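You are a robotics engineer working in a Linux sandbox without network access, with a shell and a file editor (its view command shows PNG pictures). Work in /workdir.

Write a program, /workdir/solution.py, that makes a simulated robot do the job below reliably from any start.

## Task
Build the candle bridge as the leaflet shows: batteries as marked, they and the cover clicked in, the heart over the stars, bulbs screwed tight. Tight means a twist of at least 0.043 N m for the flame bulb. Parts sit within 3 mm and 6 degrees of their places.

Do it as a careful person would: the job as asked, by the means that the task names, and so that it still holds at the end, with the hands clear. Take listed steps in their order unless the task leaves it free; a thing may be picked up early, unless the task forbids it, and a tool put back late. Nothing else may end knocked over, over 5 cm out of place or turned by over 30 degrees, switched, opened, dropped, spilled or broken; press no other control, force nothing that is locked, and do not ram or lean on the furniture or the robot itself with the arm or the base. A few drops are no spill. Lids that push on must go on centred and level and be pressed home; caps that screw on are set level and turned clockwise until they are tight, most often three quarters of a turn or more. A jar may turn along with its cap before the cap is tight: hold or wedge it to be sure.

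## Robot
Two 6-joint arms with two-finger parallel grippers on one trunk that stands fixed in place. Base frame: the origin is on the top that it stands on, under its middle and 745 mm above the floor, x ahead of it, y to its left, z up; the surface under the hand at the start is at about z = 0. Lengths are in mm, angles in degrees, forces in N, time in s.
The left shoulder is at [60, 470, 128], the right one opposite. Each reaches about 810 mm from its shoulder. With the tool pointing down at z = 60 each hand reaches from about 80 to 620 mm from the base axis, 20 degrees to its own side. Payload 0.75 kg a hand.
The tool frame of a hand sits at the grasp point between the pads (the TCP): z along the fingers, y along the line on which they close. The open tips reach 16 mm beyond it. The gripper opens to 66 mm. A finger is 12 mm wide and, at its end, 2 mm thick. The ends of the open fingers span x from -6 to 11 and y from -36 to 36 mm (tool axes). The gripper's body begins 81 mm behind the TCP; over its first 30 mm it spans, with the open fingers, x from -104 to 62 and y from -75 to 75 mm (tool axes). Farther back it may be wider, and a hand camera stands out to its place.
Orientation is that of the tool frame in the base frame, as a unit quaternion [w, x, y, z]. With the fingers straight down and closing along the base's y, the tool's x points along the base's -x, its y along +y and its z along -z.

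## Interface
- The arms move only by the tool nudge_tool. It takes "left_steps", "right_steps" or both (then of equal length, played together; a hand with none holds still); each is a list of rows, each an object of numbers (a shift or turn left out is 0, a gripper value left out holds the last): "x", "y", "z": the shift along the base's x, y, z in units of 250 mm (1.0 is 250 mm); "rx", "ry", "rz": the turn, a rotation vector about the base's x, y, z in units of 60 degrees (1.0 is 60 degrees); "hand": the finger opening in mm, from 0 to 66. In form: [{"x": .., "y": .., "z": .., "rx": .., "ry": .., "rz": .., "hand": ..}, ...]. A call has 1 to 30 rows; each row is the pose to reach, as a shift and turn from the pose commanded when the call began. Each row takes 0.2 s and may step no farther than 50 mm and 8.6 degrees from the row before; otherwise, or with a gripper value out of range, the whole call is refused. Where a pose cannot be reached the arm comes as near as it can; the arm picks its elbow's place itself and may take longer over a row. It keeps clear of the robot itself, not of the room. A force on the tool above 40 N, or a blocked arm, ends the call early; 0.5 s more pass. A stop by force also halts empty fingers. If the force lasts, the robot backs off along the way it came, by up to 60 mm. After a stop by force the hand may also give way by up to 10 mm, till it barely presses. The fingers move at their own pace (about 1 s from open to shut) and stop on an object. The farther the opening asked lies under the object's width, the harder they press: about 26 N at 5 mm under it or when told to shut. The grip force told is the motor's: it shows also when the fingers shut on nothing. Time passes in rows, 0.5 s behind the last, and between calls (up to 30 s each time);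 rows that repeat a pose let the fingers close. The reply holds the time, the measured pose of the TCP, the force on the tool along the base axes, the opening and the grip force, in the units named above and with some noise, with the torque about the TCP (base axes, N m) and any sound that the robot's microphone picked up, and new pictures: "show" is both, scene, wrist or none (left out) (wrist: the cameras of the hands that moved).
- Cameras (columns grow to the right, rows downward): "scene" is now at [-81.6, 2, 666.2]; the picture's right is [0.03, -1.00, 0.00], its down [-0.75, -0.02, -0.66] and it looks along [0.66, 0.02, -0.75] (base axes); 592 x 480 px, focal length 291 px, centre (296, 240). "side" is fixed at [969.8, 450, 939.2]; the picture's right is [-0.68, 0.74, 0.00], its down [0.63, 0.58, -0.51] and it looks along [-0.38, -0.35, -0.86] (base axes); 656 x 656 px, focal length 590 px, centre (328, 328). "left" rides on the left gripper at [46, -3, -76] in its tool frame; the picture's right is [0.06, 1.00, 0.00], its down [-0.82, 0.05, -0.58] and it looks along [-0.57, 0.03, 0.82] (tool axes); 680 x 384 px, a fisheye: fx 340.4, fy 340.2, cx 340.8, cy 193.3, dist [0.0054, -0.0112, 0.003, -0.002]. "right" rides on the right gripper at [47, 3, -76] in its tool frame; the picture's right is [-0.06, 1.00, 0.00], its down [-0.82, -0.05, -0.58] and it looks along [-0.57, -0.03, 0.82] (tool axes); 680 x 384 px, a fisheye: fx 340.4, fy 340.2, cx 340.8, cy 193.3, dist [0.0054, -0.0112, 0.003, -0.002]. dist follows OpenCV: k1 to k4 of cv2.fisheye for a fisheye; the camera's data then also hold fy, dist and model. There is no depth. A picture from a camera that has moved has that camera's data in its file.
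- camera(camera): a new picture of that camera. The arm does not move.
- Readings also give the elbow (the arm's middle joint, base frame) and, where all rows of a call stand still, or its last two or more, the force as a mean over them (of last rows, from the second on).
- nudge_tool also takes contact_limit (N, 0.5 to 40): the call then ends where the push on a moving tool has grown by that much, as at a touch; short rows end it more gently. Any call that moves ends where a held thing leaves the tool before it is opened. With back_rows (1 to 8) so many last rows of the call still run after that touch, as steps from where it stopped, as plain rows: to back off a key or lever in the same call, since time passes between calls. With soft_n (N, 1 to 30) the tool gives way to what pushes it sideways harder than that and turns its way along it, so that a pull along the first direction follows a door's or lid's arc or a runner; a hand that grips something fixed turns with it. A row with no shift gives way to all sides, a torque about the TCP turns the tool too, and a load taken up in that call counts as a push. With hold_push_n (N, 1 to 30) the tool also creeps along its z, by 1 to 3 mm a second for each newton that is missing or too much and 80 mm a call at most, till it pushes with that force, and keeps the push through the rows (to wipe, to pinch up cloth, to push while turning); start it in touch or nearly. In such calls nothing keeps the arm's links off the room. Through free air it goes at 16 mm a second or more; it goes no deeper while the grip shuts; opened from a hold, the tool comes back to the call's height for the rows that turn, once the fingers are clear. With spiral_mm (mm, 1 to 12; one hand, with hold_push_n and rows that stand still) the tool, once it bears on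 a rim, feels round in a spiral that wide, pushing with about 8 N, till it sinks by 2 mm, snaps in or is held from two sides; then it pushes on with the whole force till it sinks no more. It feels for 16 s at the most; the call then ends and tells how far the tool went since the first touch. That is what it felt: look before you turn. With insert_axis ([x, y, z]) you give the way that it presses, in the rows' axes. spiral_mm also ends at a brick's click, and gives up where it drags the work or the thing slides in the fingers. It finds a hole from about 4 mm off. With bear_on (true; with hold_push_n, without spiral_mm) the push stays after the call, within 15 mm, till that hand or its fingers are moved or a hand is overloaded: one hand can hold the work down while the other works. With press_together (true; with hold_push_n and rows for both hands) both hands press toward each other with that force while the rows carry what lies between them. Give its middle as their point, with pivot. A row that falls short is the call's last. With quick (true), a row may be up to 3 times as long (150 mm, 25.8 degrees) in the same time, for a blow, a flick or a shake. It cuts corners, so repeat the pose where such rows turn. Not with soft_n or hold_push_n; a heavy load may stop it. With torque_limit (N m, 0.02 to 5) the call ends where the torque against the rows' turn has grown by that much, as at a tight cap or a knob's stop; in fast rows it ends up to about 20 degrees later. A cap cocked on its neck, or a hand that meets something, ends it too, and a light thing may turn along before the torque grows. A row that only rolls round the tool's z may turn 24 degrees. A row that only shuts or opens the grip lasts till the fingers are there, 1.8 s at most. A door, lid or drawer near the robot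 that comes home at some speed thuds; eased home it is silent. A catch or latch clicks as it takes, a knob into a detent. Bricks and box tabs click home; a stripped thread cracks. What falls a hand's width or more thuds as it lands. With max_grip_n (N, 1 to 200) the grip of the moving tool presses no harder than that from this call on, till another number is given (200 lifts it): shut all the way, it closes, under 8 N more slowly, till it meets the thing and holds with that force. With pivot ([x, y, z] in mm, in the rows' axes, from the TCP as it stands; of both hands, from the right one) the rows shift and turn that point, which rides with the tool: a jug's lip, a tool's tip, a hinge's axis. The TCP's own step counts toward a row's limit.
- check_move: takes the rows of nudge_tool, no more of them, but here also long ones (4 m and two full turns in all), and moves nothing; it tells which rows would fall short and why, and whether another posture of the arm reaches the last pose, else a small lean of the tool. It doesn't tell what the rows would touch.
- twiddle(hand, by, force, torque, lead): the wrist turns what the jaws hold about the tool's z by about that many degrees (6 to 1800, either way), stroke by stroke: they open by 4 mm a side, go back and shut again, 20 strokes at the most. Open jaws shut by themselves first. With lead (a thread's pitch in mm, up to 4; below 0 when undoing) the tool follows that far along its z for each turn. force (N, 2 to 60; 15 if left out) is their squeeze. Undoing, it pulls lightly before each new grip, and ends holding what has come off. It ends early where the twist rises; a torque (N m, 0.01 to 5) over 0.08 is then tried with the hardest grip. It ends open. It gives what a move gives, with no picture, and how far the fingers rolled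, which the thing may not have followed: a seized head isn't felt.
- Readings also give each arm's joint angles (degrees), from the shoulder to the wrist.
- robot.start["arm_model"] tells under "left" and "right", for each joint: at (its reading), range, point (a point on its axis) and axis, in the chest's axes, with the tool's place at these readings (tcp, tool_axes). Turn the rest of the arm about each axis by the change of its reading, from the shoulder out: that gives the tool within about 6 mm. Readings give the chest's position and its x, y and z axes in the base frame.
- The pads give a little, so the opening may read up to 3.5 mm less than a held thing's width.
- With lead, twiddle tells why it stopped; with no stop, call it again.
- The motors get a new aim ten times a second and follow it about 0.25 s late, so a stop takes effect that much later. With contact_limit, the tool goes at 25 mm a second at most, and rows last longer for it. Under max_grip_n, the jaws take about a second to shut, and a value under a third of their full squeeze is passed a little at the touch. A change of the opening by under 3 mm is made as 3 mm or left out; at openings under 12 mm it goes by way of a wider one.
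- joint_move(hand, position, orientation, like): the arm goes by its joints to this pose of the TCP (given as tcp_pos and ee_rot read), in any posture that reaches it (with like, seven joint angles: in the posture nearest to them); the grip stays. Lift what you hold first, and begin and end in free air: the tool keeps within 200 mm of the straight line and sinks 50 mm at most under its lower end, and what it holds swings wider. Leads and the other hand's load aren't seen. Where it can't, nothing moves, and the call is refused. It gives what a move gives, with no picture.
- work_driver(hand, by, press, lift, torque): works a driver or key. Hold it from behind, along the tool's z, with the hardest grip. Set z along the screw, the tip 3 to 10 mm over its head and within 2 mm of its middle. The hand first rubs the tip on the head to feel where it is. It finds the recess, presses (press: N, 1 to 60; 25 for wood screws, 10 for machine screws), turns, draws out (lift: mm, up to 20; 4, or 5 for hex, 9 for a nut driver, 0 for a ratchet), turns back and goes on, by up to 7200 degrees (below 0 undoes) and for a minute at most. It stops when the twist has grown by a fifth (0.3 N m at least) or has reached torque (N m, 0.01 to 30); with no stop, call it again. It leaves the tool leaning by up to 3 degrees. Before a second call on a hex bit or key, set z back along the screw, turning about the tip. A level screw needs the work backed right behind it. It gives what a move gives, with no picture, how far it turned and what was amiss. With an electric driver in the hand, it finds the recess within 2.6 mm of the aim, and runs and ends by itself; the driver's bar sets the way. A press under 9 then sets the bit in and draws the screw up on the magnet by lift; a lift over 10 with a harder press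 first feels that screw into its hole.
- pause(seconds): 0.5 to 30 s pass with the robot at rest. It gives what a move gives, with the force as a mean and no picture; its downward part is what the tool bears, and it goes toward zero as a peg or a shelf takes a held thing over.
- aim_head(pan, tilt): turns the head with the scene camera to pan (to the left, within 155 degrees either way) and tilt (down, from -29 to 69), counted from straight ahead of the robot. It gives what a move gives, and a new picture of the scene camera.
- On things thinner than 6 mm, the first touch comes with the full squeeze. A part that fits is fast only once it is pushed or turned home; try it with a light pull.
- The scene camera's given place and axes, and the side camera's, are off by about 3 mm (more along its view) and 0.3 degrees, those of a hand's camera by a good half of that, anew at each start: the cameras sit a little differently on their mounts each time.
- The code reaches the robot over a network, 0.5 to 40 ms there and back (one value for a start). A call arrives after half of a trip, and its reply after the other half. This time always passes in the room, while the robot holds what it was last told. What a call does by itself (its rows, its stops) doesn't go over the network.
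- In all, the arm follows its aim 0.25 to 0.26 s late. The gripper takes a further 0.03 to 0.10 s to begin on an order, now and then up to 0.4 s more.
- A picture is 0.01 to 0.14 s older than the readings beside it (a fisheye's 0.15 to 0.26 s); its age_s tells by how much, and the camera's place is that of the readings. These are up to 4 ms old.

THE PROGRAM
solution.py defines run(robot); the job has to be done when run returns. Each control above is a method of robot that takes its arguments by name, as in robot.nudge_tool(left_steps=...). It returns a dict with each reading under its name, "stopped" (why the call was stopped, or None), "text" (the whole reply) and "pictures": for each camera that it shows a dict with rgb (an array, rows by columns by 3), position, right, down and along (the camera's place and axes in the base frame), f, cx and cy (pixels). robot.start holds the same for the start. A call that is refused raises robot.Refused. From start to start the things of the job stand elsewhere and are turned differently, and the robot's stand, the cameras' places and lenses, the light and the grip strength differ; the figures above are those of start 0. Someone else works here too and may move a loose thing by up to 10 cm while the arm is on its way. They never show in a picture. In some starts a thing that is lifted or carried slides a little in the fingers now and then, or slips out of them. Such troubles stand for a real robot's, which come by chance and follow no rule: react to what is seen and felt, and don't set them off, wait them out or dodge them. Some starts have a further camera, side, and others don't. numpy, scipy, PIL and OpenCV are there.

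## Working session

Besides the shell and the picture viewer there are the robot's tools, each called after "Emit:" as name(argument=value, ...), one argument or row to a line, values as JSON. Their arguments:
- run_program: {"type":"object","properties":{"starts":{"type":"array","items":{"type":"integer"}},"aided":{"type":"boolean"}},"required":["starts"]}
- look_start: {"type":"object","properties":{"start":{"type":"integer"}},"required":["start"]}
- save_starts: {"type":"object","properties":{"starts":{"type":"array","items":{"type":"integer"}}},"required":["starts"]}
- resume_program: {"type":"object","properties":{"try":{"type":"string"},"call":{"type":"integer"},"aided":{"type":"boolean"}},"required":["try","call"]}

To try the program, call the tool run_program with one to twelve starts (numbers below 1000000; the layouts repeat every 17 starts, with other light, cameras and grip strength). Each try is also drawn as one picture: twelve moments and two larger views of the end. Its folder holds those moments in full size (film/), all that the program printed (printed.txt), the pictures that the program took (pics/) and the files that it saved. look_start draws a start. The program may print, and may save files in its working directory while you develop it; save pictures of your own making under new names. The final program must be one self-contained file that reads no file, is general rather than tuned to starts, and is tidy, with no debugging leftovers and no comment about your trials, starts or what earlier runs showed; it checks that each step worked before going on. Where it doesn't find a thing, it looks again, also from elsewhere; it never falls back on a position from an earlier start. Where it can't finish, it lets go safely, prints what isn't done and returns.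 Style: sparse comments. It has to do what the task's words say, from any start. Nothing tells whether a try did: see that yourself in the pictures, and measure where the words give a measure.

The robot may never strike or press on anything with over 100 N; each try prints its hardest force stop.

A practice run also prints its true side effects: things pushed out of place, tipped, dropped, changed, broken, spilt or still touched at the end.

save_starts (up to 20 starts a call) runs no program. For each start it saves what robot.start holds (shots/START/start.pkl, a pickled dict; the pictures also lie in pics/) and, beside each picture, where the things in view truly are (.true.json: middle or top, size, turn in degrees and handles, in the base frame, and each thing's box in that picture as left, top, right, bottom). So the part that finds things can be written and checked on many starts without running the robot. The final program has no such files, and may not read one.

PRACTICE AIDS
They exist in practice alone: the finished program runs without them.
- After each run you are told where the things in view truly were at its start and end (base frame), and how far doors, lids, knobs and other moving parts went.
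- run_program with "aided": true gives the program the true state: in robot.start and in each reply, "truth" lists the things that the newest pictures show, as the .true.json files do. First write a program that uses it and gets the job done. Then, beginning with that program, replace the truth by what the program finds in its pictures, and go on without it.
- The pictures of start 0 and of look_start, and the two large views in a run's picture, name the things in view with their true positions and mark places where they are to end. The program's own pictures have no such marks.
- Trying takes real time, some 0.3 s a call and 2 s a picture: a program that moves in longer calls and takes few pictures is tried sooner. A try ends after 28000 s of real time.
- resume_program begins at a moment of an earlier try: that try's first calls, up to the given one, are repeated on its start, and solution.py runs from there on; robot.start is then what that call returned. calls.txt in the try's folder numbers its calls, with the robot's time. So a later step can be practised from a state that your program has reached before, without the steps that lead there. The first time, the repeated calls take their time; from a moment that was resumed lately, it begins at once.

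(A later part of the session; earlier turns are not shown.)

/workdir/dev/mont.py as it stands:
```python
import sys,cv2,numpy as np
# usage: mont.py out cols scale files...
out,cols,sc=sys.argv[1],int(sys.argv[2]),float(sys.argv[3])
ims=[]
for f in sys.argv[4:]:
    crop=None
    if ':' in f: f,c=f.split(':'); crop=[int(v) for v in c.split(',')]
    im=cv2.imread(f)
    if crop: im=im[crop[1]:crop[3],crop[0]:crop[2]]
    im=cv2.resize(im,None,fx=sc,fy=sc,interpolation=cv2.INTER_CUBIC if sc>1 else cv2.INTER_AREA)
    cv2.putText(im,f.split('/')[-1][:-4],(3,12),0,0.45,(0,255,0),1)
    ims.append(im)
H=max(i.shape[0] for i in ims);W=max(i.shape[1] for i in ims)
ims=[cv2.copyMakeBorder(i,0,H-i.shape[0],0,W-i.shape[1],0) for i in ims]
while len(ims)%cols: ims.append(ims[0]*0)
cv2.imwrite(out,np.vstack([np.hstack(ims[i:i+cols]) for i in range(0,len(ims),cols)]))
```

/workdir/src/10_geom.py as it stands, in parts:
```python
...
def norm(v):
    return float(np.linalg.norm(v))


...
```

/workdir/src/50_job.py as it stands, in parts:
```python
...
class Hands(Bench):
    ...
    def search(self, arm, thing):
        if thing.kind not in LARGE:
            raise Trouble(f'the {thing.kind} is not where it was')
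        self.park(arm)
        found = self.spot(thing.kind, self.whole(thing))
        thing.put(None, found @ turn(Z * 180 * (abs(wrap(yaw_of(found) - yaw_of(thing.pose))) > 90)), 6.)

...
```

```bash
cd /workdir && cat dev/devlib.py dev/build.sh dev/go.sh dev/n.sh dev/ed.py dev/tools.py; ls runs | tail -30; nproc; free -g
```

```text
import pickle, time, sys as _sys, copyreg as _copyreg, traceback as _tb
np.set_printoptions(precision=1, suppress=True, linewidth=200)
_LOG = open('notes.txt', 'w')
_R = [None]; _BASE = [0]; _AIDED = [False]; _JOB = [None]; _VERB = [True]
def say(*a):
    print(*a, file=_LOG); _LOG.flush()
def ncall(): return _BASE[0] + _R[0].n
def _who(k=2, n=3):
    out = []
    f = _sys._getframe(k)
    while f and len(out) < n:
        name = f.f_code.co_name
        if not name.startswith('_') and name not in ('run', 'attempt', '<lambda>', '<genexpr>', '<listcomp>', 'wrapped'): out.append(name)
        f = f.f_back
    return '<'.join(out)
def state(arm, tag=''):
    r = arm.reply; T = arm.pose
    say(ncall(), tag, arm.side[0], pos(T), 'F', np.array(r.get(arm.side + '_mean force', r[arm.side + '_wrist_force'])), 'tq %.2f' % arm.twist, 'open', arm.opening,
        ('held ' + str(pos(arm.held.pose))) if arm.held else '', arm.stopped or '', r.get('heard') or '')
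def truth(robot, name=None):
    r = robot.camera(camera='side' if 'side' in robot.start['pictures'] else 'scene')
    return [(t['name'], t['centre'], t['yaw'], t['tilt']) for t in r.get('truth', []) if name is None or name in t['name']]
_nfit = [0]
_fit_init = Fit.__init__
def _logged_fit(self, view, shape, pose, slack, camera=True, search=True):
    _fit_init(self, view, shape, pose, slack, camera, search)
    _nfit[0] += 1
    im = (255 * (view.rgb[:, :, ::-1] / 255.) ** .75).astype(np.uint8); im = cv2.resize(im, None, fx=2, fy=2, interpolation=cv2.INTER_CUBIC)
    q, out, kind, _ = self._edges(self.z)
    if len(q) >= 4:
        off, sure = self._offsets(q, out, kind, 2.5)
        for u, ok in zip(view.pixels(q), (sure > .3) & (abs(off) < 1.2)):
            cv2.circle(im, tuple(int(v) for v in np.round(((u + .5) * 2 - .5) * 8)), 8, (0, 255, 0) if ok else (0, 0, 255), -1, cv2.LINE_AA, 3)
    text = '%d %s %d/%d' % (_nfit[0], _who(2, 3), self.matched, self.seen)
    cv2.putText(im, text, (5, im.shape[0] - 10), 0, .8, (255, 255, 255), 2)
    cv2.imwrite('fit%03d.jpg' % _nfit[0], im, [1, 80])
    say(ncall(), '   fit', text, 'sc %.2f' % self.scatter, 'moved', twist_between(pose, self.pose), *(('cam', twist_between(view.pose, self.camera)) if self.k else ()))
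Fit.__init__ = _logged_fit

def _wrap(cls, name, after):
    f = getattr(cls, name)
    def wrapped(self, *a, **k):
        r = f(self, *a, **k); after(self, r, *a, **k); return r
    setattr(cls, name, wrapped)
_wrap(Arm, 'follow', lambda s, r, poses: state(s, '%s miss %s' % (_who(3, 3), twist_between(poses[-1], s.pose)[:3])))
_wrap(Arm, 'settle', lambda s, r, T, *a, **k: state(s, 'settle %s %s' % (r, twist_between(T, s.pose))))
_wrap(Arm, 'bear', lambda s, r, T, force, *a, **k: state(s, 'bear %s' % force))
_wrap(Arm, 'fingers', lambda s, r, o, **k: state(s, 'fingers %s' % o))
_wrap(Arm, 'roll', lambda s, r, a, **k: say(ncall(), 'roll %.1f twist %.3f' % (a, s.twist), pos(s.pose), s.opening, s.stopped or ''))
_wrap(Bench, 'choose', lambda s, r, arm, *a, **k: say(ncall(), 'choose', _who(3, 2), pos(r) if np.ndim(r) == 2 else np.array(r)))
_take = Arm.take
def _logged_take(self, reply):
    _take(self, reply)
    if reply.get('heard') and _R[0]: say(ncall(), 'HEARD', reply['heard'])
    if reply.get('stopped') and _R[0]: say(ncall(), 'STOPPED', reply['stopped'], reply[self.side + '_wrist_force'])
Arm.take = _logged_take
_trouble_init = Trouble.__init__
def _logged_trouble(self, *a):
    _trouble_init(self, *a); say(ncall(), 'TROUBLE', _who(2, 4), *a)
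Trouble.__init__ = _logged_trouble

_OURS = ('Job', 'Arm', 'Thing', 'Shape', 'View')
class _P(pickle.Pickler):
    def persistent_id(self, o):
        return o.__name__ if isinstance(o, type) and o.__name__ in _OURS else None
    def reducer_override(self, o):
        if type(o).__name__ in _OURS:
            d = dict(o.__dict__)
            if 'robot' in d: d['robot'] = None
            if type(o).__name__ == 'View': d.update(rgb=np.zeros(o.rgb.shape, np.uint8), log=None, _slopes={})
            if type(o).__name__ == 'Arm': d['reply'] = {k: v for k, v in o.reply.items() if k != 'pictures'}
            return (_copyreg._reconstructor, (type(o), object, None), d)
        return NotImplemented
class _U(pickle.Unpickler):
    def persistent_load(self, n): return globals()[n]
def save(job, name):
    job._call = ncall()
    with open(name.replace(' ', '_') + '.ckpt', 'wb') as f: _P(f).dump(job)
    say('CHECKPOINT', name, 'call', ncall(), 't', max(job.left.reply['t'], job.right.reply['t']), 'cpu %.0f' % time.process_time())
def load(robot, path):
    job = _U(open('/workdir/runs/' + path.replace(' ', '_') + '.ckpt', 'rb')).load(); job.robot = job.left.robot = job.right.robot = robot
    _BASE[0] = job._call
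    for t in job.things:
        make = {'ring': ring_shape, 'sleeve': sleeve_shape, 'bulb': bulb_shape, 'battery': cell_shape, 'arch': arch_shape}.get(t.kind)
        if make: t.shape = make()
    return job
def begin(robot):
    _AIDED[0] = 'truth' in robot.start
    _R[0] = _Logged(robot)
    return _R[0]

_attempt = Job.attempt
def drive(robot, resume=None, until=None, skip=()):
    """resume = 'RUN/step done last'"""
    robot = begin(robot)
    job = load(robot, resume) if resume else Job(robot)
    _JOB[0] = job
    todo = resume is None
    try:
        for name, step in job.steps():
            if not todo:
                todo = name == resume.split('/')[1]
                continue
            if any(name.startswith(s) for s in skip): continue
            say('STEP', name)
            if not job.attempt(name, step):
                say('GAVE UP', name); print('GAVE UP', name)
                if hasattr(job, 'give_up'): job.give_up()
                return
            if not name.startswith('clearing'): save(job, name)
            if name == until: break
        say('DONE'); print('DONE', ncall())
    except Exception:
        say(_tb.format_exc()); print(_tb.format_exc()[-400:])
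#!/bin/bash
# build.sh            -> final solution;  build.sh exp.py -> library + logger + experiment
cd /workdir
out=solution.py; : > $out
for f in src/*.py; do cat $f >> $out; printf '\n\n' >> $out; done
if [ -n "$1" ]; then cat dev/logger.py dev/devlib.py $1 >> $out; else python3 - <<'P'
s=open('/workdir/solution.py').read().rstrip('\n')+'\n'; open('/workdir/solution.py','w').write(s)
P
fi
python3 -m py_compile $out && echo built
#!/bin/bash
# go.sh "kwargs for drive"  -> builds a dev solution
cd /workdir; echo "def run(robot): drive(robot, $1)" > tmp/exp.py; dev/build.sh tmp/exp.py
#!/bin/bash
# n.sh RUN [from-pattern] [to-pattern] [width]
sed -n "/${2:-.}/,/${3:-ZZZZ}/p" /workdir/runs/$1/notes.txt | sed -E 's/\[ +/[/g; s/ +/ /g; s/ \]/]/g' | cut -c1-${4:-190}
def sub(f,a,b,n=1):
    f='/workdir/src/'+f if '/' not in f else f
    s=open(f).read(); assert s.count(a)>=1,(f,a); assert n==0 or s.count(a)==1,('many',f,a); open(f,'w').write(s.replace(a,b))
def between(f,a,b,new):
    """replace from the start of a up to (not including) b"""
    f='/workdir/src/'+f if '/' not in f else f
    s=open(f).read(); i=s.index(a); j=s.index(b,i+1) if b else len(s); open(f,'w').write(s[:i]+new+s[j:])
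import sys,glob,pickle,json,time
sys.path.insert(0,'/workdir/dev')
from lg import readlog
for _f in sorted(glob.glob('/workdir/src/*.py')): exec(compile(open(_f).read(),_f,'exec'))
np.set_printoptions(precision=2,suppress=True,linewidth=220)
COL=[(0,0,255),(255,255,255),(255,0,255),(255,128,0),(0,255,255),(0,255,0),(255,255,0),(200,255,200),(128,128,255)]
def draw(view,items,s=1,gamma=.75,text=None,block=False):
    im=(255*(view.rgb[:,:,::-1]/255.)**gamma).astype(np.uint8)
    if block:
        g=np.stack(np.meshgrid(np.arange(im.shape[1]*1.),np.arange(im.shape[0]*1.)),-1)[::2,::2]
        m=view.clear(view.rays(g.reshape(-1,2))@view.pose[:3,:3]*200).reshape(g.shape[:2]).astype(np.uint8)
        cs,_=cv2.findContours(m,cv2.RETR_LIST,cv2.CHAIN_APPROX_NONE); cv2.drawContours(im,[c*2 for c in cs],-1,(0,255,0),1)
    if s!=1: im=cv2.resize(im,None,fx=s,fy=s,interpolation=cv2.INTER_CUBIC)
    for it in items:
        if isinstance(it,Fit): shape,T=it.shape,inv(it.camera)@it.pose
        else: shape,T=it[0],inv(view.pose)@it[1]
        p,o,k=shape.edges(pos(inv(T))); q=carry(T,p); ok=view.clear(q)
        for u,kk in zip(view.pixels(q[ok]),k[ok]): cv2.circle(im,tuple(int(v) for v in np.round(((u+.5)*s-.5)*8)),8,(0,255,0) if isinstance(it,Fit) else COL[kk],-1,cv2.LINE_AA,3)
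    if text: cv2.putText(im,text,(3,14),0,.5,(0,0,0),3); cv2.putText(im,text,(3,14),0,.5,(255,255,255),1)
    return im
def sheet(ims,cols,name='/workdir/tmp/a.png'):
    H=max(i.shape[0] for i in ims);W=max(i.shape[1] for i in ims)
    ims=[cv2.copyMakeBorder(i,0,H-i.shape[0],0,W-i.shape[1],0) for i in ims]
    while len(ims)%cols: ims.append(ims[0]*0)
    cv2.imwrite(name,np.vstack([np.hstack(ims[i:i+cols]) for i in range(0,len(ims),cols)]))
def rect_im(view,T,xr,yr,s=4,gamma=.7):
    x,y=np.meshgrid(np.arange(xr[0],xr[1],1/s),np.arange(yr[1],yr[0],-1/s))
    uv=view.project(carry(T,np.stack([x,y,0*x],-1))).astype(np.float32)
    im=np.clip(cv2.remap(view.rgb[:,:,::-1].copy(),uv[...,0],uv[...,1],cv2.INTER_CUBIC),0,255); im=(255*(im/255.)**gamma).astype(np.uint8)
    st=5 if s>=6 else 10
    for v in range(int(np.ceil(xr[0]/st)*st),int(xr[1]),st):
        a=int((v-xr[0])*s); cv2.line(im,(a,0),(a,6),(0,255,0))
        if v%(2*st)==0: cv2.putText(im,str(v),(a-8,18),0,.35,(0,255,0))
    for v in range(int(np.ceil(yr[0]/st)*st),int(yr[1]),st):
        a=int((yr[1]-v)*s); cv2.line(im,(0,a),(6,a),(0,255,0)); cv2.putText(im,str(v),(8,a+3),0,.35,(0,255,0))
    return im

from scipy.spatial import cKDTree
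def refine(make,theta,obs,sigma=3.,iters=6,reach0=5,verbose=True):
    """obs: list of (view, pose, slack, camera, extra); make(theta, extra)->Shape"""
    theta=np.array(theta,float); t0=theta.copy(); sigma=np.broadcast_to(sigma,theta.shape); fits=[None]*len(obs)
    for it in range(iters):
        H=np.diag(1/sigma**2); g=-(theta-t0)/sigma**2; reach=max(2.5,reach0-it); tot=[0,0]
        for i,(v,pose,sl,cam,extra) in enumerate(obs):
            sh=make(theta,extra)
            if fits[i] is None: fits[i]=Fit(v,sh,pose,sl,cam)
            f=fits[i]; f.shape=sh; f._refine(reach); f._refine(reach); f.camera,f.pose=f._poses(f.z)
            q,out,kind,moves=f._edges(f.z)
            if len(q)<8: continue
            off,sure=f._offsets(q,out,kind,reach); mm=v.mm_per_px(q); tot[0]+=f.matched; tot[1]+=f.seen
            Jz=np.einsum('ni,nik->nk',out,moves)/mm[:,None]; T=inv(f.camera)@f.pose; Jt=[]
            for j in range(len(theta)):
                t=theta.copy(); t[j]+=.01; p=carry(T,make(t,extra).edges(pos(inv(T)))[0]); d,k=cKDTree(p).query(q)
                Jt.append(np.where(d<.05,((p[k]-q)*out).sum(1),0)/.01/mm)
            Jt=np.array(Jt).T; sp=reach/4; w=sure/(1+(off/sp)**2)**2/(1.5*sp)**2
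            A=Jz.T@(w[:,None]*Jz)+np.eye(Jz.shape[1]); B=Jz.T@(w[:,None]*Jt); gz=Jz.T@(w*off)-f.z
            H+=Jt.T@(w[:,None]*Jt)-B.T@np.linalg.solve(A,B); g+=Jt.T@(w*off)-B.T@np.linalg.solve(A,gz)
        theta+=np.linalg.solve(H,g)*1.3
        if verbose: print(it,theta,tot)
    print('sd',np.sqrt(np.diag(np.linalg.inv(H))))
    return theta,fits

class _U(pickle.Unpickler):
    def persistent_load(self, n): return globals()[n]
def loadjob(path):
    return _U(open('/workdir/runs/' + path + '.ckpt', 'rb')).load()
class Replay:
    """feeds logged pictures to an arm's look()"""
    def __init__(s): s.rep=None
    def camera(s, camera): return s.rep
def views(run, job, side):
    arm=getattr(job,side); arm.robot=Replay()
    for i,(n,k,r) in enumerate(readlog('/workdir/runs/'+run)):
        if r and side+'_tcp_pos' in r: arm.take(r)
        if n=='camera' and k['camera']==side:
            arm.robot.rep=r; yield i,arm.look()
def resid(f,s=2,gamma=.6,gain=6):
    v=f.view; im=draw(v,[],s=s,gamma=gamma); q,out,kind,_=f._edges(f.z); off,sure=f._offsets(q,out,kind,2.5)
    u=v.pixels(q); n=unit(v.pixels(q+.2*out)-u)
    for a,b,o,su in zip(u,n,off,sure):
        p=((a+.5)*s-.5); c=(0,255,0) if su>.3 and abs(o)<1.2 else (255,0,0) if su<=.3 else (0,0,255)
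        cv2.line(im,tuple(int(x) for x in p*8),tuple(int(x) for x in (p+b*o*s*gain*(su>.3))*8),c,1,cv2.LINE_AA,3); cv2.circle(im,tuple(int(x) for x in p*8),10,c,-1,cv2.LINE_AA,3)
    return im
012_start11
013_start10
014_start10
015_start10
016_start10
017_start10
018_start10
019_start10
020_start10
021_start10
022_start10
023_start10
024_start10
024_start3
025_start10
026_start10
027_start10
028_start0
028_start1
028_start11
028_start12
028_start13
028_start16
028_start2
028_start4
028_start5
028_start6
028_start8
028_start9
029_start0
2
               total        used        free      shared  buff/cache   available
Mem:               3           0           3           0           0           3
Swap:              0           0           0
```

```bash
cd /workdir && cat tmp/exp.py; ls runs/029_start0 | head -30; cat runs/029_start0/notes.txt | head -50; tail -30 solution.py
```

```text
def run(robot):
    robot = begin(robot); job = load(robot, '028_start0/making room'); _BASE[0] = 57
    arm = job.left; arm.take(robot.start); arm.rest()
    arm.held = job.plinth; arm.span = arm.opening; job.plinth.put(arm, at())
    state(arm, 'start'); T = arm.pose; say('stretch', arm.stretch(T), arm.q)
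    arm.glide(up(T, 15), 6.)
    T = arm.pose
    for k in range(1, 9):
        arm.follow([shifted(T, (-2.5 * k, 0, 0))]); say('   q', arm.q, 'lead', (joints(inv(arm.base) @ arm.command) - arm.q).round(2).tolist())
    for k in range(3):
        arm.follow([shifted(arm.pose, (-4. * (j + 1), 0, 0)) for j in range(3)]); say('   q', arm.q, 'lead', (joints(inv(arm.base) @ arm.command) - arm.q).round(2).tolist())
calls.txt
film
film.png
log.pkl
notes.txt
printed.txt
solution.py
58 start l [554.9  78.4  60. ] F [ 0.9 -0.1 -3.1] tq -0.04 open 9.9 held [554.9  78.4  60. ]  
stretch 590.0844987843733 [-30.3  55.5  37.4 -27.4  74.6  59.9]
59 glide<<module> miss [ 0.3  0.7 -7.8] l [555.2  79.1  67.2] F [ 20.3 -11.9 -10.2] tq -0.05 open 9.9 held [555.2  79.1  67.2]  
60 STOPPED stopped in row 2 (left hand): the force on the tool passed its limit at 40 N (the readings are from after the stop); the commanded pose is now the measured one [-2.9, 1.4, -4.3]
61 <module> miss [ 0.5  2.2 -7. ] l [553.1  81.3  60.2] F [-15.7   8.4  -7.5] tq -0.03 open 9.9 held [553.1  81.3  60.2] stopped in row 2 (left hand): the force on the tool passed its limit at 40 N (the readings are from after the stop); the commanded pose is now the measured one 
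   q [-30.3  55.5  37.1 -26.5  75.8  60. ] lead [-0.02, -1.97, -0.28, -0.5, -0.66, 0.02]
62 STOPPED stopped in row 3 (left hand): the force on the tool passed its limit at 40 N (the readings are from after the stop); the commanded pose is now the measured one [3.3, -2.3, -2.1]
63 <module> miss [  0.8   3.  -17.4] l [551.   82.1  49.8] F [ 2.8 -1.1 -4.6] tq -0.04 open 9.9 held [551.   82.1  49.8] stopped in row 3 (left hand): the force on the tool passed its limit at 40 N (the readings are from after the stop); the commanded pose is now the measured one 
   q [-30.6  55.3  39.2 -26.   74.3  60.9] lead [-0.02, -1.93, -0.6, -0.58, -0.33, -0.3]
64 STOPPED stopped in row 3 (left hand): the force on the tool passed its limit at 40 N (the readings are from after the stop); the commanded pose is now the measured one [-17.0, 10.0, -4.2]
65 <module> miss [  0.    3.4 -21.9] l [547.7  82.5  45.3] F [-14.9   8.7  -7.3] tq -0.03 open 9.9 held [547.7  82.5  45.3] stopped in row 3 (left hand): the force on the tool passed its limit at 40 N (the readings are from after the stop); the commanded pose is now the measured one 
   q [-30.6  55.2  40.3 -26.2  74.1  61.1] lead [0.02, -1.98, -0.26, -0.54, -0.62, -0.13]
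66 STOPPED stopped in row 3 (left hand): the force on the tool passed its limit at 40 N (the readings are from after the stop); the commanded pose is now the measured one [7.6, -5.2, -0.7]
67 <module> miss [ -2.4   2.8 -29.6] l [542.7  81.9  37.6] F [-12.7   7.4  -7.2] tq -0.06 open 9.9 held [542.7  81.9  37.6] stopped in row 3 (left hand): the force on the tool passed its limit at 40 N (the readings are from after the stop); the commanded pose is now the measured one 
   q [-30.9  54.7  42.7 -26.4  72.8  61.4] lead [-0.02, -1.99, -0.47, -0.52, -0.59, -0.21]
68 STOPPED stopped in row 3 (left hand): the force on the tool passed its limit at 40 N (the readings are from after the stop); the commanded pose is now the measured one [3.6, -0.5, 2.8]
69 <module> miss [ -1.2   3.2 -31.4] l [541.4  82.3  35.8] F [-12.3   7.6  -6.5] tq -0.03 open 9.9 held [541.4  82.3  35.8] stopped in row 3 (left hand): the force on the tool passed its limit at 40 N (the readings are from after the stop); the commanded pose is now the measured one 
   q [-30.8  54.2  44.  -26.9  72.   61.7] lead [0.03, -1.95, -0.57, -0.5, -0.44, 0.0]
70 STOPPED stopped in row 3 (left hand): the force on the tool passed its limit at 40 N (the readings are from after the stop); the commanded pose is now the measured one [-9.0, 5.5, -2.6]
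71 <module> miss [  0.6   3.6 -31.1] l [540.7  82.7  36.1] F [-11.9   6.1  -7.4] tq -0.01 open 9.9 held [540.7  82.7  36.1] stopped in row 3 (left hand): the force on the tool passed its limit at 40 N (the readings are from after the stop); the commanded pose is now the measured one 
   q [-30.8  54.1  44.1 -27.1  72.1  61.6] lead [0.0, -1.94, -0.62, -0.41, -0.43, 0.02]
72 STOPPED stopped in row 3 (left hand): the force on the tool passed its limit at 40 N (the readings are from after the stop); the commanded pose is now the measured one [-15.9, 9.0, -2.4]
73 <module> miss [  2.4   4.3 -29.3] l [540.   83.4  37.9] F [-14.3   8.1  -6.5] tq -0.02 open 9.9 held [540.   83.4  37.9] stopped in row 3 (left hand): the force on the tool passed its limit at 40 N (the readings are from after the stop); the commanded pose is now the measured one 
   q [-30.8  53.6  44.7 -26.8  72.   61.9] lead [0.04, -1.96, -0.17, -0.57, -0.66, -0.03]
74 STOPPED stopped in row 3 (left hand): the force on the tool passed its limit at 40 N (the readings are from after the stop); the commanded pose is now the measured one [-10.5, 5.4, -2.4]
75 <module> miss [  3.2   5.5 -29.9] l [538.4  84.6  37.3] F [-13.7   8.8  -6.8] tq -0.04 open 9.9 held [538.4  84.6  37.3] stopped in row 3 (left hand): the force on the tool passed its limit at 40 N (the readings are from after the stop); the commanded pose is now the measured one 
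   q [-30.8  52.8  46.5 -27.1  71.   62.3] lead [0.0, -1.96, -0.32, -0.44, -0.54, -0.07]
76 <module> miss [ 2.2  1.8 -1.7] l [528.6  86.4  35.6] F [ 23.2 -13.5  -7. ] tq -0.12 open 9.9 held [528.6  86.4  35.6]  
   q [-31.3  50.2  51.7 -27.1  68.6  63.3] lead [-0.33, -3.17, 0.36, -0.82, -0.74, -0.04]
77 <module> miss [2.5 0.7 0.1] l [519.1  87.2  35.7] F [ 21.4 -13.   -6.1] tq -0.11 open 9.9 held [519.1  87.2  35.7]  
   q [-31.8  47.7  56.4 -27.3  66.1  64.3] lead [-0.3, -2.91, 0.18, -0.59, -0.42, -0.27]
78 <module> miss [ 1.3  0.9 -0.1] l [508.4  88.   35.6] F [ 20.  -12.1  -6.5] tq -0.12 open 9.9 held [508.4  88.   35.6]  
   q [-32.3  45.2  61.1 -27.6  63.7  65.3] lead [-0.28, -2.63, -0.35, -0.45, -0.19, -0.3]
    job = load(robot, resume) if resume else Job(robot)
    _JOB[0] = job
    todo = resume is None
    try:
        for name, step in job.steps():
            if not todo:
                todo = name == resume.split('/')[1]
                continue
            if any(name.startswith(s) for s in skip): continue
            say('STEP', name)
            if not job.attempt(name, step):
                say('GAVE UP', name); print('GAVE UP', name)
                if hasattr(job, 'give_up'): job.give_up()
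                return
            if not name.startswith('clearing'): save(job, name)
            if name == until: break
        say('DONE'); print('DONE', ncall())
    except Exception:
        say(_tb.format_exc()); print(_tb.format_exc()[-400:])
def run(robot):
    robot = begin(robot); job = load(robot, '028_start0/making room'); _BASE[0] = 57
    arm = job.left; arm.take(robot.start); arm.rest()
    arm.held = job.plinth; arm.span = arm.opening; job.plinth.put(arm, at())
    state(arm, 'start'); T = arm.pose; say('stretch', arm.stretch(T), arm.q)
    arm.glide(up(T, 15), 6.)
    T = arm.pose
    for k in range(1, 9):
        arm.follow([shifted(T, (-2.5 * k, 0, 0))]); say('   q', arm.q, 'lead', (joints(inv(arm.base) @ arm.command) - arm.q).round(2).tolist())
    for k in range(3):
        arm.follow([shifted(arm.pose, (-4. * (j + 1), 0, 0)) for j in range(3)]); say('   q', arm.q, 'lead', (joints(inv(arm.base) @ arm.command) - arm.q).round(2).tolist())
```

View /workdir/start0/pics/000_scene.png

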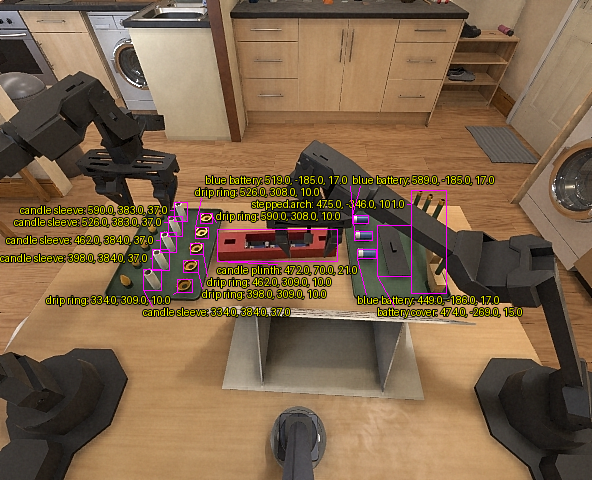

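View /workdir/start0/pics/000_side.png

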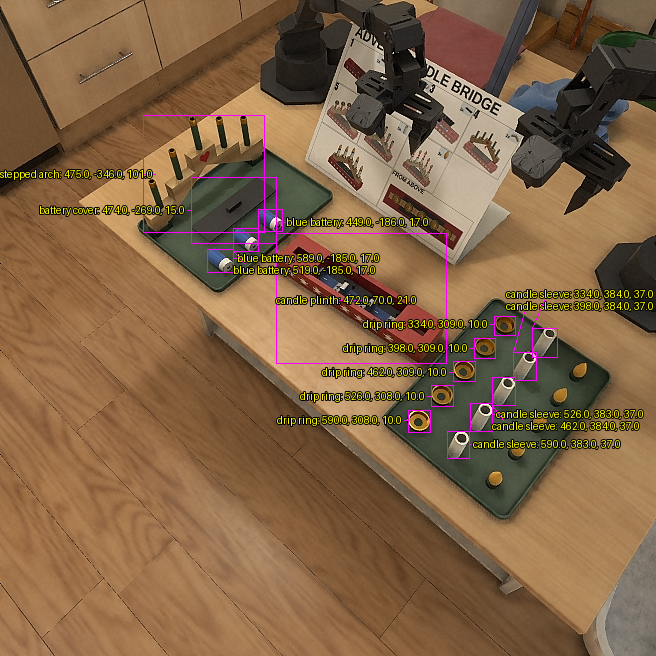

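```bash
cd /workdir && for r in runs/028_start*; do echo "== $r"; grep -E "TROUBLE|STOPPED|GAVE|DONE" $r/notes.txt | cut -c1-150 | awk '{k=$0; sub(/^[0-9]+ /,"",k); k=substr(k,1,60); c[k]++; if(c[k]<=2) print}' ; done
```

```text
== runs/028_start0
27 TROUBLE need<grasp<carry_plinth<drive the plinth is not where it was
46 STOPPED stopped in row 4 (left hand): the force on the tool passed its limit at 40 N (the readings are from after the stop); the commanded pose is 
47 TROUBLE go<carry_plinth<drive<<module> the left arm was stopped on its way
53 STOPPED stopped in row 4 (left hand): the force on the tool passed its limit at 40 N (the readings are from after the stop); the commanded pose is 
54 TROUBLE go<carry_plinth<drive<<module> the left arm was stopped on its way
59 STOPPED stopped in row 5 (left hand): the force on the tool passed its limit at 40 N (the readings are from after the stop); the commanded pose is 
65 STOPPED stopped in row 5 (left hand): the force on the tool passed its limit at 40 N (the readings are from after the stop); the commanded pose is 
DONE
== runs/028_start1
13 TROUBLE need<grasp<carry_plinth<drive the plinth is not where it was
127 TROUBLE fit_cell<drive<<module> the battery did not click in
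135 TROUBLE need<fit_cell<drive<<module> the plinth is not where it was
139 TROUBLE need<fit_cell<drive<<module> the plinth is not where it was
146 STOPPED stopped in row 5 (right hand): the force on the tool passed its limit at 40 N (the readings are from after the stop); the commanded pose i
147 TROUBLE travel<fit_cell<drive<<module> the right arm was stopped on its way
150 STOPPED stopped in row 3 (right hand): the force on the tool passed its limit at 40 N (the readings are from after the stop); the commanded pose i
151 TROUBLE travel<fit_cell<drive<<module> the right arm was stopped on its way
GAVE UP battery 3
== runs/028_start11
210 TROUBLE route<travel<fit_arch<drive no clear way for the right arm
212 TROUBLE route<travel<fit_arch<drive no clear way for the right arm
GAVE UP arch
== runs/028_start12
134 TROUBLE fit_cell<drive<<module> the battery did not click in
141 STOPPED stopped in row 5 (right hand): the force on the tool passed its limit at 40 N (the readings are from after the stop); the commanded pose i
142 TROUBLE travel<fit_cell<drive<<module> the right arm was stopped on its way
147 STOPPED stopped in row 4 (right hand): the force on the tool passed its limit at 40 N (the readings are from after the stop); the commanded pose i
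148 TROUBLE travel<fit_cell<drive<<module> the right arm was stopped on its way
153 STOPPED stopped in row 5 (right hand): the force on the tool passed its limit at 40 N (the readings are from after the stop); the commanded pose i
179 TROUBLE fit_cell<drive<<module> the battery did not click in
185 TROUBLE inspect<fit_cell<drive<<module> the battery sits badly in the fingers
GAVE UP battery 3
== runs/028_start13
199 TROUBLE route<travel<fit_arch<drive no clear way for the right arm
201 TROUBLE route<travel<fit_arch<drive no clear way for the right arm
DONE
== runs/028_start16
DONE
== runs/028_start2
113 TROUBLE fit_cell<drive<<module> the battery did not click in
120 STOPPED stopped in row 4 (right hand): the force on the tool passed its limit at 40 N (the readings are from after the stop); the commanded pose i
121 TROUBLE travel<fit_cell<drive<<module> the right arm was stopped on its way
149 STOPPED stopped in row 3 (right hand): the force on the tool passed its limit at 42 N (the readings are from after the stop); the commanded pose i
150 TROUBLE fit_cell<drive<<module> the battery did not click in
158 TROUBLE inspect<fit_cell<drive<<module> the battery sits badly in the fingers
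166 TROUBLE inspect<fit_cell<drive<<module> the battery sits badly in the fingers
GAVE UP battery 3
== runs/028_start4
172 TROUBLE route<travel<grasp<fit_arch no clear way for the right arm
176 TROUBLE route<travel<grasp<fit_arch no clear way for the right arm
GAVE UP arch
== runs/028_start5
161 TROUBLE route<travel<grasp<fit_arch no clear way for the right arm
173 TROUBLE route<travel<fit_arch<drive no clear way for the right arm
175 TROUBLE route<travel<fit_arch<drive no clear way for the right arm
GAVE UP arch
== runs/028_start6
182 TROUBLE route<travel<fit_arch<drive no clear way for the right arm
184 TROUBLE route<travel<fit_arch<drive no clear way for the right arm
GAVE UP arch
== runs/028_start8
145 STOPPED stopped in row 5 (right hand): the force on the tool passed its limit at 40 N (the readings are from after the stop); the commanded pose i
146 TROUBLE fit_cell<drive<<module> the battery did not click in
153 STOPPED stopped in row 5 (right hand): the force on the tool passed its limit at 40 N (the readings are from after the stop); the commanded pose i
154 TROUBLE travel<fit_cell<drive<<module> the right arm was stopped on its way
163 STOPPED stopped in row 6 (right hand): the arm was blocked; the commanded pose is now the measured one [6.0, 16.9, -1.2]
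164 TROUBLE go<fit_cell<drive<<module> the right arm was stopped on its way
475 TROUBLE fit_arch<drive<<module> the tenons did not enter
659 TROUBLE fit_arch<drive<<module> the tenons did not enter
DONE
== runs/028_start9
35 STOPPED stopped in row 2 (left hand): the force on the tool passed its limit at 40 N (the readings are from after the stop); the commanded pose is 
36 TROUBLE go<carry_plinth<drive<<module> the left arm was stopped on its way
41 STOPPED stopped in row 5 (left hand): the force on the tool passed its limit at 40 N (the readings are from after the stop); the commanded pose is 
42 TROUBLE go<carry_plinth<drive<<module> the left arm was stopped on its way
47 STOPPED stopped in row 5 (left hand): the force on the tool passed its limit at 40 N (the readings are from after the stop); the commanded pose is 
DONE
```

```bash
cd /workdir && python3 - <<'P'
import re,glob
import numpy as np
for r in sorted(glob.glob('runs/028_start*')):
    step=None; out=[]; n=0
    for l in open(r+'/notes.txt'):
        if l.startswith('STEP'): step=l[5:].strip(); n=0
        m=re.search(r'fit \d+ (inspect\S*) (\d+)/(\d+) sc (\S+) moved \[(.*?)\]',l)
        if m:
            v=np.array(m.group(5).split(),float); n+=1
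            if np.linalg.norm(v[:3])>(3.5 if n==1 else 1.5) or np.linalg.norm(v[3:])>(5 if n==1 else 2.5): out.append('%s #%d %s/%s %s'%(step,n,m.group(2),m.group(3),v))
    print(r); print('   '+'\n   '.join(out))
P
```

```text
runs/028_start0
   plinth #3 87/110 [ 0.  -1.3 -0.4 -2.7 -0.2  0.1]
   plinth #4 86/110 [ 0.1 -2.5 -0.2 -1.2 -0.4  0.1]
   plinth #5 83/108 [-0.2 -1.6 -0.4 -3.1  0.4  0.1]
runs/028_start1
   battery 3 #4 37/44 [ 0.5 -0.  -0.1 10.2  0.3  1.4]
   battery 3 #7 36/45 [-0.6  0.1 -0.1 11.2 -0.4 -2.8]
runs/028_start11
   
runs/028_start12
   battery 3 #4 40/43 [ 0.1  3.2 -2.5 12.1 -0.1 -1.1]
   battery 3 #5 40/42 [-0.  -1.5  1.2 -1.   0.   0. ]
   battery 3 #6 9/43 [ 0.3 -0.1 -1.5 -0.2  0.   0.7]
   battery 3 #7 18/41 [-0.3 -3.6 -4.3 -2.4  1.8  5.9]
runs/028_start13
   sleeve 1 #3 51/89 [ 0.3 -0.8 -1.4  0.1 -0.3 -0. ]
runs/028_start16
   cover #2 37/65 [-4.2  0.2  0.   3.1  2.6 -1.7]
   ring 4 #3 58/93 [ 0.3 -0.8 -1.2  2.5  1.8  0. ]
runs/028_start2
   battery 3 #3 21/41 [-0.2 -0.3  0.5  2.5 -0.4 -1.3]
   battery 3 #6 13/44 [ 0.7 -4.  -6.6  2.4 -0.6 -3.2]
   battery 3 #8 15/47 [ 0.9 -4.3 -8.9  1.9 -0.4 -3.4]
   battery 3 #10 16/45 [ 1.1 -2.2 -8.8  6.6  0.2 -2.2]
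runs/028_start4
   
runs/028_start5
   
runs/028_start6
   
runs/028_start8
   battery 3 #3 16/45 [-0.1  0.   0.4  2.2 -0.5 -1.9]
   battery 3 #4 30/43 [ 0.   0.4 -0.2 11.  -0.1 -0.4]
   ring 2 #2 73/90 [ 0.  -0.2 -2.4  2.3  0.7 -0. ]
runs/028_start9
   plinth #3 82/108 [-0.  -1.2 -0.2 -2.8 -0.   0.2]
```

```bash
cd /workdir && dev/n.sh 028_start8 "STEP arch" "^330 " 200 | head -90
```

```text
STEP arch
243 choose overlook<locate [177.9 0. 0.]
245 travel<overlook<locate miss [0.3 -0.2 1.4] r [476.2 -334.5 285.2] F [3.6 1.5 -3.4] tq 0.03 open 30.0 
246 fingers 66.0 r [475.9 -335.2 285.6] F [1.4 0.7 -4.5] tq -0.01 open 66.0 
247 fit 48 fit<sight<locate 288/300 sc 0.37 moved [3.8 4.8 -0. -0. -0. 0.1] cam [0.3 -0.4 0.6 0.1 0.4 -0.]
247 choose fit_arch<drive 18
248 travel<grasp<fit_arch miss [0.2 -0.3 1.6] r [499.3 -330.5 170.8] F [-14.2 -4.5 -4.2] tq -0.03 open 66.0 
249 fit 49 fit<sight<need 115/126 sc 0.50 moved [-0.5 0.3 -0. -0. -0. -0.] cam [0.2 -0.2 -0.1 0.1 0.1 0.]
250 fingers 44 r [499.6 -330.5 170.6] F [-1.9 -0.4 1.1] tq -0.07 open 44.0 
251 settle True [-0.2 0.5 0.3 -0. -0. 0.1] r [498.4 -329.3 169.5] F [10.7 2.9 3.4] tq -0.02 open 44.0 
252 glide<go<grasp miss [0.5 0.2 -0.7] r [486.4 -329.2 129.5] F [17.9 5.6 1.6] tq -0.06 open 44.0 
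253 settle True [0. -0.3 -0.8 -0.1 -0.1 0.] r [484.7 -329.7 125.6] F [11.4 3.4 2.4] tq -0.05 open 44.0 
254 fingers 0 r [484.9 -329.7 125.4] F [10.9 3.4 2.5] tq -0.05 open 24.0 
255 glide<go<fit_arch miss [0.3 -0.1 -1.8] r [485.3 -329.7 155.6] F [3. 0.6 -8.3] tq 0.02 open 24.0 held [482.2 -329.9 52.6] 
258 travel<fit_arch<drive miss [-0.3 -0.7 -0.4] r [301.8 54. 174.3] F [1.8 3.2 -4.6] tq 0.04 open 24.0 held [302.3 56.9 71.3] 
259 travel<observe<align miss [0.5 1.7 2.3] l [346.5 259.4 188.7] F [-6.8 3.5 -3.9] tq -0.03 open 65.6 
260 fit 50 fit<watch<align 114/233 sc 0.47 moved [-0.1 -0.6 0. -0. -0. 0.1] cam [-0.2 1.1 -0.1 0.4 0. -0.3]
260 fit 51 fit<watch<align 351/412 sc 0.48 moved [0.8 2.1 -12.6 0.5 0.3 -0.1]
261 glide<go<align miss [0.4 -0.1 -0.1] r [300.6 51.4 179.] F [0.5 0.3 -7.8] tq -0.00 open 24.0 held [302.7 57.2 65.2] 
263 settle True [0.3 0.1 -0.8 -0.1 -0. -0.] r [300.5 51.6 178.3] F [5.1 10.1 -4.8] tq 0.04 open 24.0 held [302.4 57.7 64.5] 
264 fit 52 fit<watch<align 121/213 sc 0.40 moved [-0.2 -0.9 -0. -0. -0. 0.1] cam [0.7 1.3 0.7 0.3 0.1 -0.3]
264 fit 53 fit<watch<align 343/435 sc 0.50 moved [-0.3 -1.6 -1.5 -0.1 0. 0.]
265 glide<go<align miss [-0.1 -0.9 -0.7] r [300.2 51. 179.] F [-1.4 -3.3 -5.7] tq -0.00 open 24.0 held [302.1 56.3 64.6] 
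275 settle False [0.9 -0.4 0.6 -0.1 -0.3 0.] r [301.1 51.5 180.3] F [2.3 4.1 -1.7] tq -0.01 open 24.0 held [303.6 57.2 65.9] 
276 glide<fit_arch<drive miss [0.5 -0.3 9.] r [300.8 51.5 173.8] F [8.5 17.9 7.4] tq -0.05 open 24.0 held [303.7 59. 59.5] 
277 glide<go<fit_arch miss [0.6 -0.7 -0.1] r [300.8 51.2 179.6] F [-8.7 -17.4 -8.6] tq 0.01 open 24.0 held [302.9 56.8 65.2] 
278 fit 54 fit<watch<align 151/217 sc 0.44 moved [-0.4 -3.4 -0. 0. -0. 0.1] cam [1.5 5.9 1.5 -0.1 0.1 -0.3]
278 fit 55 fit<watch<align 345/433 sc 0.49 moved [-0.1 4.5 1.5 -0.7 0.1 0.1]
279 glide<go<align miss [0.8 -0.7 -4.8] r [301.3 47.2 174.7] F [10.8 22.8 2.2] tq 0.00 open 24.0 held [302.6 55.8 60.5] 
289 settle False [0.2 0. -0.8 -0. 0. -0.] r [300.7 48. 178.7] F [1.2 2.5 -2.8] tq -0.05 open 24.0 held [302.3 57.7 64.5] 
290 fit 56 fit<watch<align 127/214 sc 0.43 moved [-0.3 -1.1 -0. 0. -0. 0.2] cam [0.9 1.9 0.4 0.2 -0. -0.4]
290 fit 57 fit<watch<align 349/436 sc 0.48 moved [-0. -2.4 -0.9 0.6 -0.2 -0.1]
291 glide<go<align miss [0.1 -1.5 0.1] r [300.7 48. 179.9] F [-8.3 -17.1 -8.3] tq 0.01 open 24.0 held [302.5 55.7 65.4] 
301 settle False [0.3 -0.6 -0.5 -0.1 0. 0.] r [300.9 48.8 179.3] F [-1.2 -2.5 -5.6] tq -0.03 open 24.0 held [302.4 56.8 64.8] 
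302 glide<fit_arch<drive miss [0.2 -2. 7.9] r [300.8 47.5 172.8] F [7. 12.3 8.3] tq -0.04 open 24.0 held [302.9 56.3 58.3] 
303 glide<go<fit_arch miss [-0.1 -0.3 0.1] r [300.4 49.2 180.] F [-7.9 -16.8 -8.2] tq 0.02 open 24.0 held [302. 56.9 65.4] 
304 fit 58 fit<watch<align 144/227 sc 0.38 moved [-0.3 -1.4 -0. -0. -0. 0.1] cam [1. 2.3 0.8 0.2 0. -0.3]
304 fit 59 fit<watch<align 349/437 sc 0.44 moved [-0.2 -1.3 -0.1 0.3 0.1 0.1]
305 glide<go<align miss [0.2 -0.9 0.4] r [299.7 50. 180.] F [-5.7 -12.7 -5.7] tq -0.02 open 24.0 held [301.7 56.6 65.8] 
307 settle True [-0.1 -0.2 -1. -0.2 0. -0.1] r [299.4 50.7 178.6] F [-0.9 -2. -4.1] tq 0.07 open 24.0 held [301. 57.2 64.3] 
308 fit 60 fit<watch<align 136/226 sc 0.39 moved [-0.2 -0.6 -0. -0. -0. 0.1] cam [0.8 0.8 0.6 0.4 0. -0.3]
308 fit 61 fit<watch<align 353/438 sc 0.48 moved [-0.4 -2.1 -0.9 0. -0.1 0.1]
309 glide<go<align miss [0. -1. 0.] r [299.7 50.7 179.8] F [-6.1 -12. -6.] tq 0.01 open 24.0 held [301.2 56.3 65.3] 
319 settle False [-1. 0.2 1.3 0.1 0.2 0.1] r [298.7 51.9 181.1] F [-6. -12.1 -5.5] tq -0.00 open 24.0 held [299.8 58.2 66.7] 
320 glide<fit_arch<drive miss [-1.1 -0. 8.9] r [298.5 51.7 173.7] F [7.7 15.5 7.7] tq -0.04 open 24.0 held [301. 59.1 59.4] 
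321 glide<go<fit_arch miss [0. -0.9 0.5] r [299.7 50.8 180.3] F [-8.9 -17.2 -8.3] tq 0.02 open 24.0 held [301.5 56.4 65.8] 
322 fit 62 fit<watch<align 140/235 sc 0.39 moved [-0.2 -0.3 -0. -0. -0. 0.2] cam [0.8 0.1 0.7 0.5 0. -0.3]
322 fit 63 fit<watch<align 365/439 sc 0.48 moved [-1. -2. -1.1 0. 0. -0.]
323 glide<go<align miss [0.1 -1.5 0.7] r [302.3 51.2 180.8] F [-8.8 -17.9 -8.4] tq 0.04 open 24.0 held [303.5 56. 66.] 
333 settle False [0.3 1. -1.4 0.3 -0.1 0.] r [302.5 53.7 178.7] F [5.7 11.9 2.3] tq -0.01 open 24.0 held [303.5 59.2 64.] 
334 fit 64 fit<watch<align 159/219 sc 0.38 moved [-0.4 -3.3 -0. 0. -0. 0.1] cam [1.4 5.8 1.3 0. 0.1 -0.4]
334 fit 65 fit<watch<align 346/435 sc 0.50 moved [0.6 5.4 2.2 -0.5 0.1 0.]
335 glide<go<align miss [0.7 -0.4 -4.7] r [303. 49.4 175.2] F [10.7 21.7 1.9] tq -0.03 open 24.0 held [303.5 56.4 60.6] 
345 settle False [0.5 0.1 0.7 0.1 -0.1 0.] r [302.7 49.9 180.6] F [3. 6. 0.7] tq 0.05 open 24.0 held [303.6 58. 66.1] 
346 fit 66 fit<watch<align 152/214 sc 0.36 moved [-0.4 -3.2 -0. 0. -0. 0.1] cam [1.3 5.7 1.4 0. 0. -0.4]
346 fit 67 fit<watch<align 349/434 sc 0.50 moved [0.5 3.9 2.1 0. 0.1 0.]
347 glide<go<align miss [0.1 0.4 0.8] r [302.3 49.1 180.3] F [4.7 9.8 -1.9] tq -0.00 open 24.0 held [302.9 57.9 66.1] 
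354 settle True [-0.2 0.2 -0.3 -0. 0.1 -0.] r [302. 48.9 179.3] F [-3.2 -6.2 -6.2] tq 0.04 open 24.0 held [302.6 57.9 65.] 
355 glide<fit_arch<drive miss [-0.7 -1.3 8.2] r [301.5 47.4 172.7] F [6.6 13.1 7.9] tq -0.00 open 24.0 held [302.7 57.5 58.6] 
356 glide<go<fit_arch miss [-0.3 -0.5 0.3] r [301.9 48.2 179.9] F [-8. -16.9 -7.5] tq 0.03 open 24.0 held [302.8 57.3 65.7] 
357 fit 68 fit<watch<align 127/214 sc 0.41 moved [-0.2 -0.5 -0. -0. -0. 0.2] cam [0.8 0.4 0.7 0.4 0. -0.4]
357 fit 69 fit<watch<align 349/436 sc 0.50 moved [0.2 -4.7 -0.9 0.1 0. 0.]
358 glide<go<align miss [0.4 -1. -0.2] r [301.1 50.7 179.] F [-8.4 -17.7 -8.3] tq 0.03 open 24.0 held [302.4 56.9 65.1] 
359 settle True [-0. 0.1 -1.3 -0.4 -0.2 0.] r [300.6 51.8 177.9] F [-8.6 -18. -8.3] tq -0.04 open 24.0 held [302.4 57.1 64.] 
360 fit 70 fit<watch<align 133/226 sc 0.34 moved [-0.3 -1. -0. -0. -0. 0.2] cam [1.1 1.4 1. 0.4 0.1 -0.4]
360 fit 71 fit<watch<align 370/443 sc 0.47 moved [-0.4 -0.7 -0.7 -0. -0.1 -0.]
361 glide<go<align miss [0.9 -0.3 -0.2] r [301.9 51.5 179.3] F [-0.2 0.4 -6.3] tq -0.00 open 24.0 held [303. 57.2 65.2] 
371 settle False [-0. -0.6 -1.5 -0.3 0.1 -0.1] r [300.9 51.2 178.] F [-4.2 -7.7 -8.4] tq 0.08 open 24.0 held [301.9 56.6 63.9] 
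372 glide<fit_arch<drive miss [-0.2 0.2 9.2] r [300.8 52. 173.6] F [8.3 16.7 8.2] tq -0.03 open 24.0 held [302.4 59.5 59.6] 
373 glide<go<fit_arch miss [0.3 -1.1 -0.3] r [301.3 50.7 179.1] F [-8.3 -17.3 -8.2] tq 0.01 open 24.0 held [302.6 56.2 65.] 
374 fit 72 fit<watch<align 141/216 sc 0.40 moved [-0.4 -2.1 -0. 0. -0. 0.2] cam [0.8 3.8 0.2 0.1 0.1 -0.3]
374 fit 73 fit<watch<align 347/438 sc 0.45 moved [-1.1 2.3 0.2 -0.3 0.2 -0.]
375 glide<go<align miss [0.7 -0.3 -4.5] r [302.5 49.5 175.2] F [10.3 21.6 2.4] tq 0.03 open 24.0 held [302.4 56.6 60.8] 
385 settle False [1.2 0.7 5.9 0.4 -0.5 0.1] r [303. 50.4 185.6] F [-6.2 -12.4 -8.5] tq 0.02 open 24.0 held [304.2 59.2 71.3] 
386 fit 74 fit<watch<align 131/215 sc 0.35 moved [-0.4 -2. -0. 0. -0. 0.1] cam [0.6 3.7 0.1 0.1 0.1 -0.3]
386 fit 75 fit<watch<align 342/425 sc 0.50 moved [1. 0.4 0.4 -0.1 0. -0.]
387 glide<go<align miss [0.7 -0.5 -0.2] r [301.8 49.1 179.4] F [8.7 17.3 2.] tq -0.00 open 24.0 held [303. 57. 65.1] 
397 settle False [-0.2 0.5 0.1 0.1 0.1 0.] r [300.9 50.1 179.6] F [-0.5 0.2 -2.3] tq 0.02 open 24.0 held [301.7 58.4 65.4] 
398 fit 76 fit<watch<align 131/218 sc 0.38 moved [-0.3 -1.2 -0. -0. -0. 0.2] cam [1.1 1.8 0.7 0.3 0.1 -0.4]
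398 fit 77 fit<watch<align 347/433 sc 0.50 moved [0.2 -1.7 -0.3 0.3 -0. -0.1]
399 glide<go<align miss [0.4 -0.5 0.1] r [301.3 50. 179.7] F [-4.9 -10.6 -5.] tq 0.03 open 24.0 held [302.9 57.5 65.5] 
403 settle True [0.1 -0. -0.7 -0.1 0.1 0.2] r [300.9 50.5 178.8] F [-3.4 -6. -8.1] tq 0.07 open 24.0 held [302. 57.5 64.6] 
404 glide<fit_arch<drive miss [0.4 -0. 9.1] r [301.3 50.5 173.6] F [8.2 16.1 7.6] tq -0.04 open 24.0 held [303.2 58.9 59.5] 
405 glide<go<fit_arch miss [-0.2 -0.5 0.1] r [300.6 50. 179.6] F [-8.5 -16.9 -8.5] tq 0.03 open 24.0 held [302. 57.2 65.5] 
406 fit 78 fit<watch<align 140/222 sc 0.33 moved [-0.4 -2. -0. 0. -0. 0.2] cam [0.7 3.7 0.2 0.1 0.1 -0.3]
406 fit 79 fit<watch<align 346/434 sc 0.48 moved [-0.2 0.9 0.6 -0.2 0.1 0.1]
407 glide<go<align miss [-0.2 -0.3 -2.9] r [300. 49.3 176.4] F [9.7 20.5 2.] tq -0.03 open 24.0 held [300.7 56.6 62.4] 
415 settle True [0.1 -0.1 0.3 -0.1 0. -0.] r [300.2 49.5 179.6] F [-4.1 -8.5 -6.4] tq 0.06 open 24.0 held [301.2 57.5 65.6] 
416 fit 80 fit<watch<align 168/228 sc 0.38 moved [-0.4 -3.3 -0. 0. -0. 0.1] cam [1.2 5.7 1.4 0. 0. -0.4]
416 fit 81 fit<watch<align 344/438 sc 0.46 moved [0.7 3.3 1.2 -0.1 -0.2 -0.1]
```

```bash
cd /workdir && python3 dev/mont.py tmp/a.png 1 1 runs/028_start8/fit052.jpg runs/028_start8/fit054.jpg; dev/n.sh 028_start8 "^655 " "STEP ring" 200 | tail -32
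```

```text
(no output)
```

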